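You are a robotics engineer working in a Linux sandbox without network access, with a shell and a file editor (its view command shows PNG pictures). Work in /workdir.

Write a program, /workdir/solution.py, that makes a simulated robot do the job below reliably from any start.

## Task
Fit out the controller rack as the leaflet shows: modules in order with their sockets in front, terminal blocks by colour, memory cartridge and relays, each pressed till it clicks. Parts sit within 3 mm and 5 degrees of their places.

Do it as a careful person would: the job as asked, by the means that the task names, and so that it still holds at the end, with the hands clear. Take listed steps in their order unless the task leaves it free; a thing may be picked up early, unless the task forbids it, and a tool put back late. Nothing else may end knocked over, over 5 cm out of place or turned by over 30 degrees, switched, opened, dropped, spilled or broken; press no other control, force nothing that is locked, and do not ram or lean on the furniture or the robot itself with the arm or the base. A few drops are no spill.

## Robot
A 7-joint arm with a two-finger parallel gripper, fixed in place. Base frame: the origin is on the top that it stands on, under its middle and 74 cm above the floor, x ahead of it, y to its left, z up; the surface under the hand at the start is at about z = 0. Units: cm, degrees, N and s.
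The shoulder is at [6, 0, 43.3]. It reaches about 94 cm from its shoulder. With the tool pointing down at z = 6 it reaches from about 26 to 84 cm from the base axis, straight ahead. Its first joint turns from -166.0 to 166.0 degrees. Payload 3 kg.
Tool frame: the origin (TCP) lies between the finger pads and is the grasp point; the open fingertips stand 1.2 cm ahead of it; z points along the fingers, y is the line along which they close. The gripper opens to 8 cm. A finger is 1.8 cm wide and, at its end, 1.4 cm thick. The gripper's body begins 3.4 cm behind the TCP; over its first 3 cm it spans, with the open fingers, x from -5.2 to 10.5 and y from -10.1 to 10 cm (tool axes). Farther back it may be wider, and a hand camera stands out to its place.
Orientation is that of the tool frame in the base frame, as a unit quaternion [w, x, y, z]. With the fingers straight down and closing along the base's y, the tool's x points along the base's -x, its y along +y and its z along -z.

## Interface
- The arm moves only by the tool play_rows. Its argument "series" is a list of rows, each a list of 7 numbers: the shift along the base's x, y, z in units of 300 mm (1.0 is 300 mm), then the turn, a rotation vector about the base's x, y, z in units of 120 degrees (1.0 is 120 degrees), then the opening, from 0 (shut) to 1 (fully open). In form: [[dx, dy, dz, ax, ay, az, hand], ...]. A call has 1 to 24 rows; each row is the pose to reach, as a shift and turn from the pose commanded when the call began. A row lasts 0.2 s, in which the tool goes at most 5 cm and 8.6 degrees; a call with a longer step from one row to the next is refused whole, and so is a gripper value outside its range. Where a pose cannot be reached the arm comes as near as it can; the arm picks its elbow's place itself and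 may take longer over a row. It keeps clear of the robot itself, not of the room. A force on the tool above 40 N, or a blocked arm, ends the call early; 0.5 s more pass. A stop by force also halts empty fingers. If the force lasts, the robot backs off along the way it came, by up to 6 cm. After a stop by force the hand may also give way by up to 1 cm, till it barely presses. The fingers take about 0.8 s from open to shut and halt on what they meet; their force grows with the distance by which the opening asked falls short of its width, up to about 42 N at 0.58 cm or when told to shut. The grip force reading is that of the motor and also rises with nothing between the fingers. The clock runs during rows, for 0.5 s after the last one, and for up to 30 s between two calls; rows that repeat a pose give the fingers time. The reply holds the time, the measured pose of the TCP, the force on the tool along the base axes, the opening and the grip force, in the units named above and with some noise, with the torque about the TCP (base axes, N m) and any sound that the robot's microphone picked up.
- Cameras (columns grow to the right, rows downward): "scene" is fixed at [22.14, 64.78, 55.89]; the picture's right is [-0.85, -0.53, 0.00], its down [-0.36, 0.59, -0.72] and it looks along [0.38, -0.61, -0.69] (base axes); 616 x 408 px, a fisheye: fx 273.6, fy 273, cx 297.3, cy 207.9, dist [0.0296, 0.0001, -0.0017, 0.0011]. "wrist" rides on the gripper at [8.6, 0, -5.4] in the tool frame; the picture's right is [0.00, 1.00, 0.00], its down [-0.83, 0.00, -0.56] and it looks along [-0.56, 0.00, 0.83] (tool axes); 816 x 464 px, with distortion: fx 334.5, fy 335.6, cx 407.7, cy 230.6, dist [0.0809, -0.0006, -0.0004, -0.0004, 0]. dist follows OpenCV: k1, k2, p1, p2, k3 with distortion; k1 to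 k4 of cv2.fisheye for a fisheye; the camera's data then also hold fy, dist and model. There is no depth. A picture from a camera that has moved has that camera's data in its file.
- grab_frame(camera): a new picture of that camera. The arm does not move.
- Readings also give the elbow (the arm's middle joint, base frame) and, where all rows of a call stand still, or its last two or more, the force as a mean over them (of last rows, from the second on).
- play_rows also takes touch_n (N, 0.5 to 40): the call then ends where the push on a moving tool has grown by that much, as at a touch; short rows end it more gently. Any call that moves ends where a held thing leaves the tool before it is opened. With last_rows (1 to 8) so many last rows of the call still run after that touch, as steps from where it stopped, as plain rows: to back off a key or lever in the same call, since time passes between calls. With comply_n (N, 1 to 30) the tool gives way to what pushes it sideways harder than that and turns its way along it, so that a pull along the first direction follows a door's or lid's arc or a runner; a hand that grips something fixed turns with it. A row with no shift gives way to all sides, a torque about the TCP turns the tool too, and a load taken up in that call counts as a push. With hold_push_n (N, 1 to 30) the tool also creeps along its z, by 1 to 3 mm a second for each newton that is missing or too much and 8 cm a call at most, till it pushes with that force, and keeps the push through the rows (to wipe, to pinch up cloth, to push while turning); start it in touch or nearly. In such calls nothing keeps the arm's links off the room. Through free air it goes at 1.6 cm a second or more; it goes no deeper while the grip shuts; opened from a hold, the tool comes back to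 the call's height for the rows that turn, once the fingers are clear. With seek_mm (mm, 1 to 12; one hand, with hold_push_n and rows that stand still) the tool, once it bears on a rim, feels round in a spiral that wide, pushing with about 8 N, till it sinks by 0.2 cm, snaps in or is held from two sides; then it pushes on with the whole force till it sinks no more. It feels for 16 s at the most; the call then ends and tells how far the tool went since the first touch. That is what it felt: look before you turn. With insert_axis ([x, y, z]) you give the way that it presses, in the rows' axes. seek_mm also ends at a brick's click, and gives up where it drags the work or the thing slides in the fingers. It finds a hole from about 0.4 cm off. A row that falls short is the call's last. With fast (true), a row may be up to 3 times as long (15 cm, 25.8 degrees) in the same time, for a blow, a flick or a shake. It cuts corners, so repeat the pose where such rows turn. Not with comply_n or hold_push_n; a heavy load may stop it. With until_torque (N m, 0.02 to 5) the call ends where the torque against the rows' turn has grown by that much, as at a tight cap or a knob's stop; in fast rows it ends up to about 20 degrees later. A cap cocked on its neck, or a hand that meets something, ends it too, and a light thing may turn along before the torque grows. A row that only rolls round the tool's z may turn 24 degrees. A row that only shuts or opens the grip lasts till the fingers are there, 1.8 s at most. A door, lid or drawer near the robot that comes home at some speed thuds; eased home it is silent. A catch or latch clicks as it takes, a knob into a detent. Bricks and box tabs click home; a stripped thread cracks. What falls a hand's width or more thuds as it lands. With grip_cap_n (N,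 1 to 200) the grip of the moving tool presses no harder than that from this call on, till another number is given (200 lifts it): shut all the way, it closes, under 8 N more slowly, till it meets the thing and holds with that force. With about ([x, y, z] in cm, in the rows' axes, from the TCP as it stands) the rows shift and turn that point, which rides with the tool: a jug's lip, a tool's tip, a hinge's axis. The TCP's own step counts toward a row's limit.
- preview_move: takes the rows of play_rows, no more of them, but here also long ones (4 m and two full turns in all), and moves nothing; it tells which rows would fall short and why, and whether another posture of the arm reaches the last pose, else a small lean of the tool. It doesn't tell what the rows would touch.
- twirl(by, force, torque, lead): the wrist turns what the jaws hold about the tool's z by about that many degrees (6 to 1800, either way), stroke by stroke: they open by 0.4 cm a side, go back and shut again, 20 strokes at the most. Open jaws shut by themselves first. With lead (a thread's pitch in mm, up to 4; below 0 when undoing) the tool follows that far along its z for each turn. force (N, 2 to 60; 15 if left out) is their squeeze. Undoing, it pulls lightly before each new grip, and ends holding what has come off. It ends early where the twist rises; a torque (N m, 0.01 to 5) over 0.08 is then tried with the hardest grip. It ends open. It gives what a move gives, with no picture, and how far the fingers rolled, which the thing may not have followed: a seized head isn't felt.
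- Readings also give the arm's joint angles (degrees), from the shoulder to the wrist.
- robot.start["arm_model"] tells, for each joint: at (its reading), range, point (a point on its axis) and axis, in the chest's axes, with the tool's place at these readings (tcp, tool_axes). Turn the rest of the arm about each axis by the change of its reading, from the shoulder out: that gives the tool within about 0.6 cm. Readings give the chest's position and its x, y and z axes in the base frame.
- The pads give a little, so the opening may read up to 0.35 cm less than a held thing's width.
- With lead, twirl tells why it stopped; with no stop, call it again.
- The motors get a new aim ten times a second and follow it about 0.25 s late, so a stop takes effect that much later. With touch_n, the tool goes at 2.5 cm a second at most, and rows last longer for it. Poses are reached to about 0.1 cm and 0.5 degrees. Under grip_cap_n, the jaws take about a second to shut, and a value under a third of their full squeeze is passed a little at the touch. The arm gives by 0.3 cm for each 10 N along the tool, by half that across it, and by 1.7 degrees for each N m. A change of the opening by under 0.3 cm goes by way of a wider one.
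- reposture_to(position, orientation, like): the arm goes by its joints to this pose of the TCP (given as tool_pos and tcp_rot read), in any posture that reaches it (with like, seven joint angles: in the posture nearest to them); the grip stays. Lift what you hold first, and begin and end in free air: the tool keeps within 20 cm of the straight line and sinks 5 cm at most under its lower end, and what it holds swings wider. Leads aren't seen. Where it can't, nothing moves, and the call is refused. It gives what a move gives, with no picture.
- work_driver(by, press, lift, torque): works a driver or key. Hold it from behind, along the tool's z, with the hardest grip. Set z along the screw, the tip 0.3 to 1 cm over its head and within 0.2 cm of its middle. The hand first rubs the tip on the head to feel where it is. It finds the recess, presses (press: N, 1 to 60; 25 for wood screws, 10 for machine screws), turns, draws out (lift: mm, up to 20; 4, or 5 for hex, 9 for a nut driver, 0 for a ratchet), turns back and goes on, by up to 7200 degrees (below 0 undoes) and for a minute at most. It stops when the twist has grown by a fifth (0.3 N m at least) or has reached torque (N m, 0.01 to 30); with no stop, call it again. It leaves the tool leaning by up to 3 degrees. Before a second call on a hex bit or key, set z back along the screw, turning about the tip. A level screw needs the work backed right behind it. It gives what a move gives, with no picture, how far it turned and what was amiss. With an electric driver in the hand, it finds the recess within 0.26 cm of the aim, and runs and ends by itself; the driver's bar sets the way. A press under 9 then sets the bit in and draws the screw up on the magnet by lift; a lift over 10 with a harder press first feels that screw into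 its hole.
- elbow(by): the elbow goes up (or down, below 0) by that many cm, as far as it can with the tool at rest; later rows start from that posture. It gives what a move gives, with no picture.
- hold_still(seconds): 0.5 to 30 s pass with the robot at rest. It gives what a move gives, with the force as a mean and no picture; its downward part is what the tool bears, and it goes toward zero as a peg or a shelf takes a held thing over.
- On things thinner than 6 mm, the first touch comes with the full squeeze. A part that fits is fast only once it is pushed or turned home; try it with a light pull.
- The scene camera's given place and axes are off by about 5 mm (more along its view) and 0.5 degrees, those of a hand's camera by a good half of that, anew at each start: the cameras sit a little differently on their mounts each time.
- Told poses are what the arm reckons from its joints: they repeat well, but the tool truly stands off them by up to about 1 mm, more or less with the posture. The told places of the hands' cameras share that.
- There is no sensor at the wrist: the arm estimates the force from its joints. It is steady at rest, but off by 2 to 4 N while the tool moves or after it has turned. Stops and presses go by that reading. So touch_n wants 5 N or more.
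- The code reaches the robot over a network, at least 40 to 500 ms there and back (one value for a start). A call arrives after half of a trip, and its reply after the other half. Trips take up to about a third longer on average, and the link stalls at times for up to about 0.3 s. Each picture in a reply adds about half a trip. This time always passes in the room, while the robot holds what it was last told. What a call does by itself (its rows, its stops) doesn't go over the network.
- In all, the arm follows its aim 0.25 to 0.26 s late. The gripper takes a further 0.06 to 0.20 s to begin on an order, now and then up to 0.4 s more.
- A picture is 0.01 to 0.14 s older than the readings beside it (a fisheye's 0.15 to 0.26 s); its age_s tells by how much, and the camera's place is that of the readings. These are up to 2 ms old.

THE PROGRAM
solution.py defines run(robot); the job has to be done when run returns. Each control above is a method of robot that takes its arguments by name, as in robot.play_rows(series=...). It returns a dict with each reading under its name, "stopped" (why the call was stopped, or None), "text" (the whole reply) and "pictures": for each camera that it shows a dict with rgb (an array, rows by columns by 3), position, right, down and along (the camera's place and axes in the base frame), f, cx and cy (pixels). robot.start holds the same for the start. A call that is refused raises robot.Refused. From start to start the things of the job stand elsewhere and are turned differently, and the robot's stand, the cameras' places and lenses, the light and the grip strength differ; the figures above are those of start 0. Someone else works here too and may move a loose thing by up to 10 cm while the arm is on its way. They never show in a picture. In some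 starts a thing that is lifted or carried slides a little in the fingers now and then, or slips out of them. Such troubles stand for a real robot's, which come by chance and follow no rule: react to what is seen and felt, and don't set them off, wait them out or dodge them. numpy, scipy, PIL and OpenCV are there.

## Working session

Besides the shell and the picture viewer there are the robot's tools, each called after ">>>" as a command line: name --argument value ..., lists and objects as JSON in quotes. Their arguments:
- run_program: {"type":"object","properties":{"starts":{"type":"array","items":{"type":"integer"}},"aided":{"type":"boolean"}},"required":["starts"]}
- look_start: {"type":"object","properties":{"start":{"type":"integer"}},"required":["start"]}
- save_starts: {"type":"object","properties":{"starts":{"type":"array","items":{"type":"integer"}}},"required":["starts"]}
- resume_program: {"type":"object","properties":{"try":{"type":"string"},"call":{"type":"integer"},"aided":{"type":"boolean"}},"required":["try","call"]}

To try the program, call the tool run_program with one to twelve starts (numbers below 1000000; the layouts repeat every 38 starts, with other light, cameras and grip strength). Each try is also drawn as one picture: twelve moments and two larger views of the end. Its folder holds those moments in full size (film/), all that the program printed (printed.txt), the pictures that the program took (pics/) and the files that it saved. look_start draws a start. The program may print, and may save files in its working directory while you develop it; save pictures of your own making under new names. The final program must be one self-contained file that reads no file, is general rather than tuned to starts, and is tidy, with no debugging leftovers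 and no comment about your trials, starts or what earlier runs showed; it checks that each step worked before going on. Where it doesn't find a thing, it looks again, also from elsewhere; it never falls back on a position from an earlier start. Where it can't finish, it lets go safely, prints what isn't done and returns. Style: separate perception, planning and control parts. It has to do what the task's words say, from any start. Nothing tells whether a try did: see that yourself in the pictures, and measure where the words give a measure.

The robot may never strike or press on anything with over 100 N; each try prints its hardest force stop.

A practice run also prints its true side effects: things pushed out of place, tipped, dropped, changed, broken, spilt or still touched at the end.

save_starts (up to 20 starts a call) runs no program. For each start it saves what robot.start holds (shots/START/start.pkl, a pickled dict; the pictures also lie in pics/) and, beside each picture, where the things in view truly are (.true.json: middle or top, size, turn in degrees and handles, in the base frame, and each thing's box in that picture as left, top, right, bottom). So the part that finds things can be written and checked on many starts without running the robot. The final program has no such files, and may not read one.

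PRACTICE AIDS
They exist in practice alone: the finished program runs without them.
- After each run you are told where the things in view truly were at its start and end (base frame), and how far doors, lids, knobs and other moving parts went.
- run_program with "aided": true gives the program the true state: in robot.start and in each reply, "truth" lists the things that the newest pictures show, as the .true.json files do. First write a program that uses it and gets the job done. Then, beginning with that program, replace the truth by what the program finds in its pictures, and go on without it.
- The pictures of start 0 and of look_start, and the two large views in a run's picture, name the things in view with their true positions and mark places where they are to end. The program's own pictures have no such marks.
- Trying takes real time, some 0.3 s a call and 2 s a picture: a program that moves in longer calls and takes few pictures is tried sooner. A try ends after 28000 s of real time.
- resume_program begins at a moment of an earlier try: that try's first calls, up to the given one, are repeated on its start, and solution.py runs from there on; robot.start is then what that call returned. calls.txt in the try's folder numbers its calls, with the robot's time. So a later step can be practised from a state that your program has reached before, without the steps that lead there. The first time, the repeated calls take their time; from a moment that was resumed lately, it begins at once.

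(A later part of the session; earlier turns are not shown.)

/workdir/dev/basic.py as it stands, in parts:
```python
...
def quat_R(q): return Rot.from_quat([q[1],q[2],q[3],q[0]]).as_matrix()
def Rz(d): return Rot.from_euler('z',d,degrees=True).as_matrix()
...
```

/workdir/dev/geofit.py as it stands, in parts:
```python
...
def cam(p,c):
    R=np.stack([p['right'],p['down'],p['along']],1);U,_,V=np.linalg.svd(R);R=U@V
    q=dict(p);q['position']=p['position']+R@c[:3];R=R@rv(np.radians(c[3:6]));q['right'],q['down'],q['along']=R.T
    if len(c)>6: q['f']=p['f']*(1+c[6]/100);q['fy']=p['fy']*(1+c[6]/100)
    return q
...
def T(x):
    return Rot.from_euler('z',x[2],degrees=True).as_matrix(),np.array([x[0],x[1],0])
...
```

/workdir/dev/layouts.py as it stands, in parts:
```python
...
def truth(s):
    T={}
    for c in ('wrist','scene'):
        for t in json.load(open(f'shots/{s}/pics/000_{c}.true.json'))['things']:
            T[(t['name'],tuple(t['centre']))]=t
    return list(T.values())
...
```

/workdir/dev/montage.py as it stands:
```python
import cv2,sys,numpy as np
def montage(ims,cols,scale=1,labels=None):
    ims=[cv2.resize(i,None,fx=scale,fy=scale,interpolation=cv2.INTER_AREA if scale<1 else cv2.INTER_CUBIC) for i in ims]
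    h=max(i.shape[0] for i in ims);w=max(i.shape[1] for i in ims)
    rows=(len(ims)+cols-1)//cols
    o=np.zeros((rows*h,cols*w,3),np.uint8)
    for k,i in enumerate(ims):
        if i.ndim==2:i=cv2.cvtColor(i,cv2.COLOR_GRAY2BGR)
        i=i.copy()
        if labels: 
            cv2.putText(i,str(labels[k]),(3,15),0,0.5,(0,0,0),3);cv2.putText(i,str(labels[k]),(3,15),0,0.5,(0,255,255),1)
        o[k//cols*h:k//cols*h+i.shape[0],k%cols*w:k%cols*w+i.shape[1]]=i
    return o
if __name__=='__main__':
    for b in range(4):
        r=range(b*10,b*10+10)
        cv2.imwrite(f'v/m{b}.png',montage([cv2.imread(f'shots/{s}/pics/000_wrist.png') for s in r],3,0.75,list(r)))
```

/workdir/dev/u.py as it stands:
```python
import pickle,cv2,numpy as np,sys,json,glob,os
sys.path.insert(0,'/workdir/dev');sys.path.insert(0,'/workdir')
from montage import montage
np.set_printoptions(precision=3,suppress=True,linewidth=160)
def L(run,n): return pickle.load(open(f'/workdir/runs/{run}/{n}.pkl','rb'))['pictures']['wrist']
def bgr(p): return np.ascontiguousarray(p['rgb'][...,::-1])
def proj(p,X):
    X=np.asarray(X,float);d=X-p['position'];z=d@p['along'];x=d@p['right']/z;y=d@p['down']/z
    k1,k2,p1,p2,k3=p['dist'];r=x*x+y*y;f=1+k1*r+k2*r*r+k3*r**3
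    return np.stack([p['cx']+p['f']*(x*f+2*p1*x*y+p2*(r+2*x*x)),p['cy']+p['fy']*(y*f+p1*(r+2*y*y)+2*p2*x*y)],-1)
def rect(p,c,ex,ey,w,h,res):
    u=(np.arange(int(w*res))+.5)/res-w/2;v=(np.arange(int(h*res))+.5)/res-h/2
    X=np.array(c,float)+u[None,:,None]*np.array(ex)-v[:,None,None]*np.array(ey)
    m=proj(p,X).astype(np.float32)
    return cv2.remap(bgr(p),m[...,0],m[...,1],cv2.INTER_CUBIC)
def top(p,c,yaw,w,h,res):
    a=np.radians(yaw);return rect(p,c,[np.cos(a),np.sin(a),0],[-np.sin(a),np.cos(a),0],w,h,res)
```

View /workdir/v/a.png

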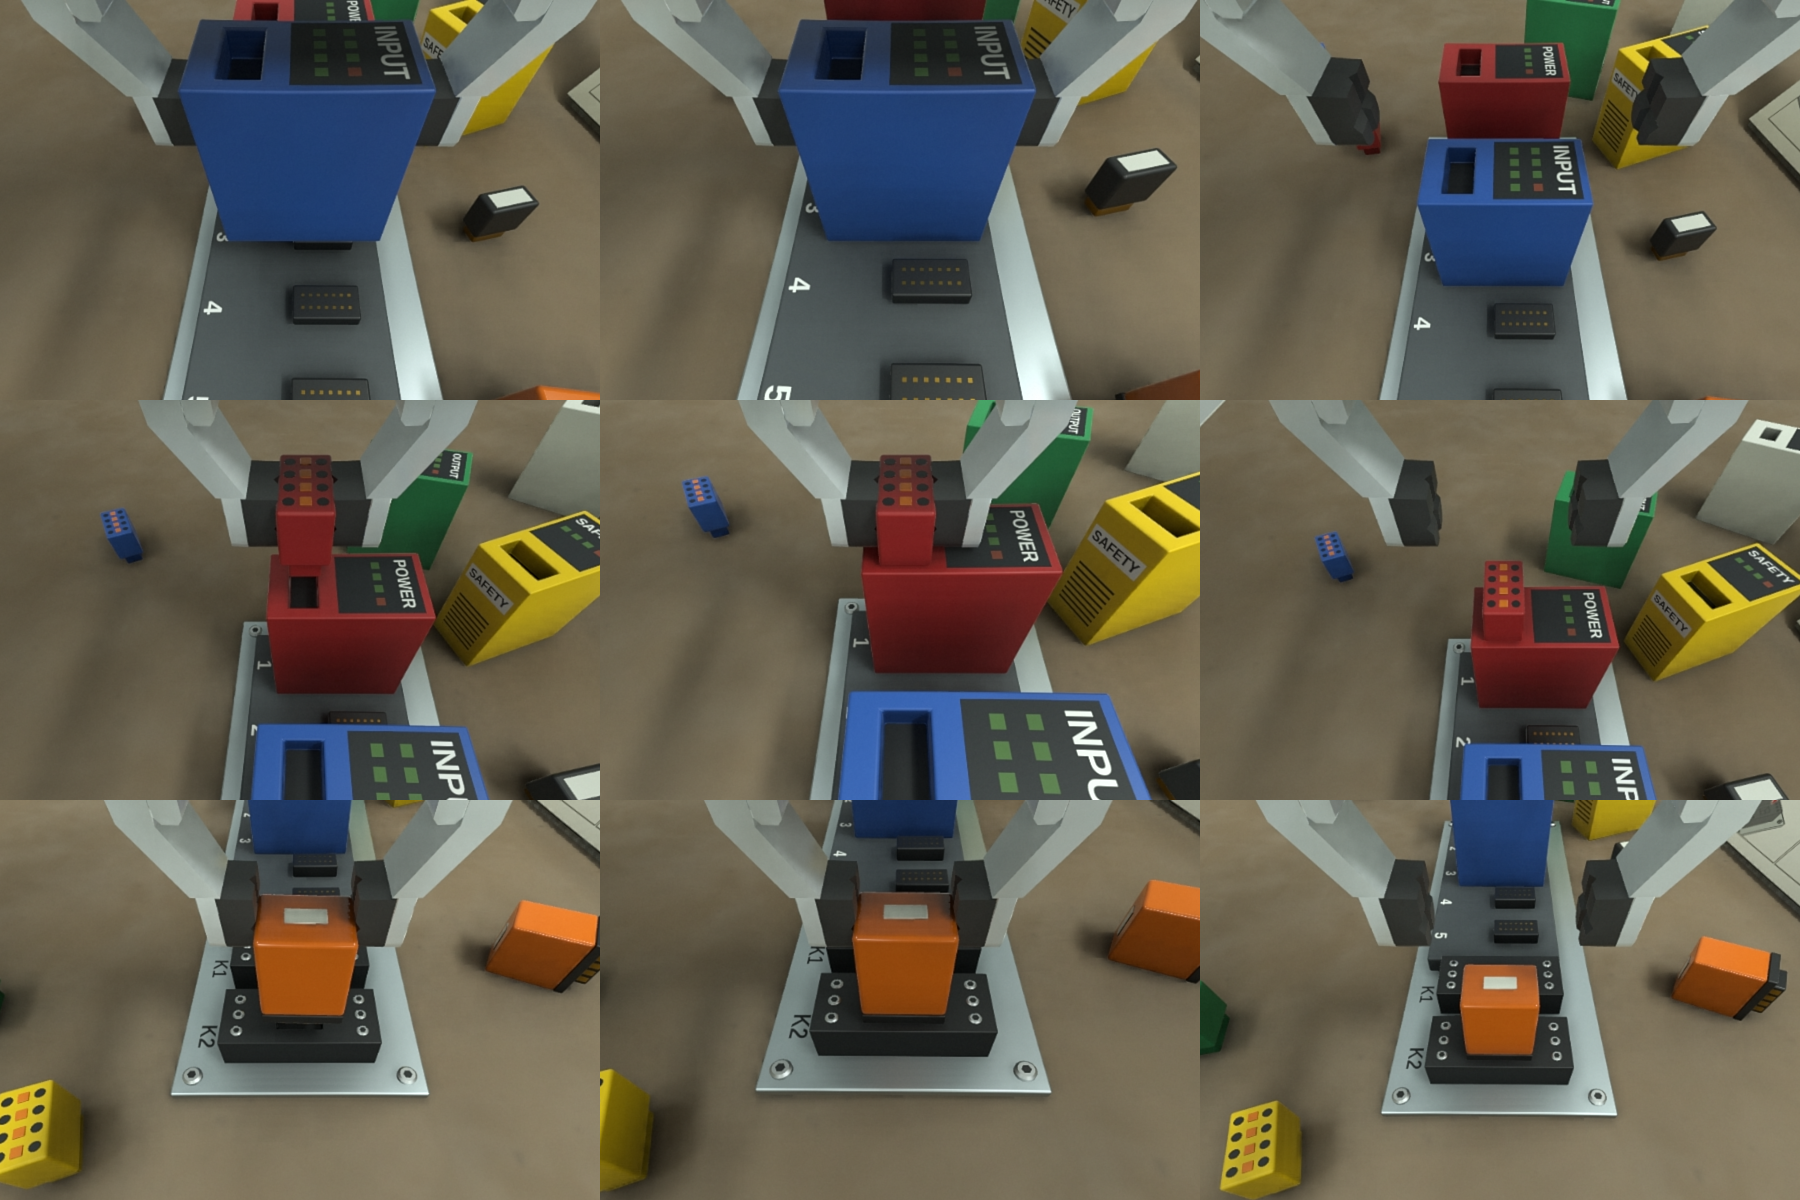

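```bash
cd /workdir; cat > dev/hand.py <<'E'
from u import *
from basic import *
from geofit import cam
import itertools
R='006_start0'
def fish(p,X):
    d=X-p['position'];z=d@p['along'];x=d@p['right'];y=d@p['down'];r=np.hypot(x,y);t=np.arctan2(r,z);k=p['dist']
    t=t*(1+k[0]*t**2+k[1]*t**4+k[2]*t**6+k[3]*t**8);return np.stack([p['cx']+p['f']*t*x/r,p['cy']+p['fy']*t*y/r],-1)
def hand(w):
    B=[((-2.1,-10.2,-6.5),(2.1,10.2,-3.4)),((-3.2,-10.4,-11),(3.2,10.4,-6.5)),((-5.2,-1.5,-9),(-2,1.5,-5.6)),((7.2,-1.4,-8.5),(10.6,1.4,-4.5)),((-4.6,-4.6,-20.7),(4.6,4.6,-10))]
    for s in (-1,1):
        for z0,z1,a,b,x in ((-.65,1.2,0,1.5,.9),(-2,-.65,.6,2.1,1.0),(-3.4,-2,.9,2.65,1.05)):
            y=sorted([s*(w/2+a),s*(w/2+b)]);B.append(((-x,y[0],z0),(x,y[1],z1)))
    return B
I=[]
for n,c,w in (('h32','scene',8),('h122','scene',8),('f2','wrist',2),('f6','wrist',6)):
    d=pickle.load(open(f'runs/{R}/{n}.pkl','rb'));p=d['pictures'][c];st=d['state'];Rt=quat_R(st['tcp_rot']);k=3 if c=='scene' else 2
    if c=='wrist': p['position']=p['position']+[.12,-.03,0];p=cam(p,np.array([0.131,0.275,-0.159,-0.175,0.202,-0.09]))
    im=cv2.resize(bgr(p),None,fx=k,fy=k,interpolation=cv2.INTER_CUBIC)
    for lo,hi in hand(w)[(5 if c=='wrist' else 0):]:
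        C=np.array(list(itertools.product(*zip(lo,hi))));u=(fish if c=='scene' else proj)(p,C@Rt.T+st['tool_pos'])*k
        for i in range(8):
            for b in (1,2,4):
                if not i&b: cv2.line(im,tuple(u[i].astype(int)),tuple(u[i|b].astype(int)),(255,0,255),1)
    I.append(im[150:850,550:1350] if c=='scene' else im[560:,700:1500])
cv2.imwrite('v/a.png',np.vstack([np.hstack(I[:2]),np.hstack(I[2:])]))
E
python3 dev/hand.py; cat > dev/col.py <<'E'
from u import *
from layouts import truth
from basic import Rz
import collections
D=collections.defaultdict(list)
for s in range(40):
    p=pickle.load(open(f'shots/{s}/start.pkl','rb'))['pictures']['wrist'];im=p['rgb'].astype(np.float32)
    w=np.median(np.vstack([im[425:445,125:155].reshape(-1,3),im[425:445,660:690].reshape(-1,3)]),0);D['white'].append(w)
    im=im/(w/w.mean());im=cv2.blur(im,(3,3))
    def S(X):
        u=proj(p,X).round().astype(int)
        if 0<u[0]<815 and 0<u[1]<305 and (X-p['position'])@p['along']>5: return im[u[1],u[0]]
    for t in truth(s):
        c=np.array(t['centre']);R=Rz(t['yaw']);z=np.array(t['size'])/2;e=R.T@(p['position']-c);e/=np.linalg.norm(e);n=t['name'][:5]
        Q={}
        if 'module' in t['name']:
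            Q[n+' top']=[0,-2.55,3.1];Q['label']=[0,0,3.1]
        if 'memory' in t['name']: Q[n+' top']=[0,0,1.35];Q['table']=[3,0,-1.35]
        if 'relay' in t['name']: Q[n+' top']=[.7,0,2.05]
        if abs(e[0])>.35 and n!='leafl': Q[n+' side']=[np.sign(e[0])*z[0],0,.3]
        if n=='leafl': Q['paper']=[5,-9.65+.8,-13.3+1.6]
        for k,x in Q.items():
            v=S(c+R@x)
            if v is not None: D[k].append(v)
for k,v in sorted(D.items()):
    v=np.array(v,np.float32);h=cv2.cvtColor(v[None],cv2.COLOR_RGB2HSV)[0];h[:,0]=(h[:,0]+60)%360-60
    q=np.percentile(h,[5,25,50,75,95],axis=0);print(f'{k:11}',len(v),np.median(v,0).round(),'H',q[:,0].round(),'S',q[:,1].round(2),'V',q[:,2].round())
E
python3 dev/col.py
```

```text
blue  side  20 [33. 51. 93.] H [221. 222. 223. 223. 224.] S [0.62 0.64 0.65 0.67 0.69] V [ 65.  83.  93. 100. 120.]
green side  6 [39. 51. 38.] H [ 68.  79. 110. 128. 136.] S [0.24 0.27 0.32 0.53 0.59] V [46. 49. 51. 62. 71.]
input side  11 [34. 47. 81.] H [222. 222. 223. 224. 226.] S [0.53 0.58 0.6  0.63 0.67] V [ 63.  69.  81.  91. 113.]
input top   14 [ 89. 117. 182.] H [221. 222. 223. 224. 225.] S [0.44 0.47 0.51 0.55 0.63] V [ 82. 145. 182. 203. 220.]
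label       85 [70. 70. 64.] H [-17.  47. 132. 218. 266.] S [0.02 0.04 0.08 0.17 0.55] V [ 52.  60.  73.  89. 123.]
memor side  12 [35. 32. 27.] H [24. 24. 29. 31. 37.] S [0.12 0.19 0.26 0.26 0.31] V [28. 33. 35. 38. 66.]
memor top   25 [192. 185. 188.] H [-36.   6.  21.  27.  47.] S [0.02 0.03 0.05 0.07 0.12] V [ 81. 170. 192. 217. 238.]
outpu side  22 [34. 82. 47.] H [130. 136. 137. 138. 141.] S [0.48 0.56 0.59 0.62 0.64] V [ 61.  76.  82.  98. 109.]
outpu top   21 [ 59. 129.  83.] H [124. 141. 142. 143. 144.] S [0.33 0.56 0.57 0.58 0.65] V [ 61. 112. 129. 144. 161.]
paper       22 [137. 131. 122.] H [27. 30. 33. 36. 43.] S [0.07 0.1  0.12 0.13 0.17] V [111. 122. 137. 159. 185.]
power side  7 [81. 24. 21.] H [-1.  1.  3.  4.  4.] S [0.61 0.69 0.73 0.74 0.78] V [ 67.  74.  81.  93. 114.]
power top   14 [174.  73.  74.] H [-1. -0.  0.  1.  2.] S [0.49 0.55 0.57 0.63 0.73] V [105. 156. 174. 212. 226.]
proce side  14 [158. 151. 144.] H [27. 31. 34. 38. 53.] S [0.07 0.09 0.09 0.1  0.11] V [124. 140. 158. 171. 180.]
proce top   11 [166. 161. 155.] H [21. 27. 37. 46. 69.] S [0.03 0.04 0.06 0.07 0.09] V [ 69. 146. 166. 207. 244.]
red t side  16 [105.  36.  32.] H [ 0.  2.  3.  4. 42.] S [0.55 0.62 0.71 0.72 0.76] V [ 73.  90. 105. 118. 154.]
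relay side  23 [125.  58.  21.] H [18. 21. 22. 23. 23.] S [0.62 0.8  0.83 0.88 0.9 ] V [ 79.  95. 125. 146. 188.]
relay top   44 [225. 136.  71.] H [16. 20. 21. 23. 25.] S [0.15 0.36 0.64 0.73 0.82] V [143. 204. 225. 249. 262.]
safet side  16 [171. 135.  14.] H [46. 46. 46. 47. 47.] S [0.86 0.89 0.92 0.94 0.96] V [131. 158. 171. 183. 207.]
safet top   26 [208. 174.  42.] H [41. 46. 47. 48. 49.] S [0.56 0.71 0.78 0.83 0.9 ] V [105. 174. 208. 232. 252.]
table       24 [126. 104.  86.] H [25. 27. 28. 29. 42.] S [0.24 0.27 0.3  0.31 0.46] V [ 79.  98. 126. 138. 177.]
white       40 [124. 130. 126.] H [ 60.  93. 150. 180. 192.] S [0.03 0.05 0.07 0.09 0.11] V [104. 124. 130. 149. 173.]
yello side  7 [97. 73. 17.] H [42. 43. 44. 45. 46.] S [0.69 0.83 0.87 0.9  0.92] V [ 78.  88.  97. 114. 126.]
```

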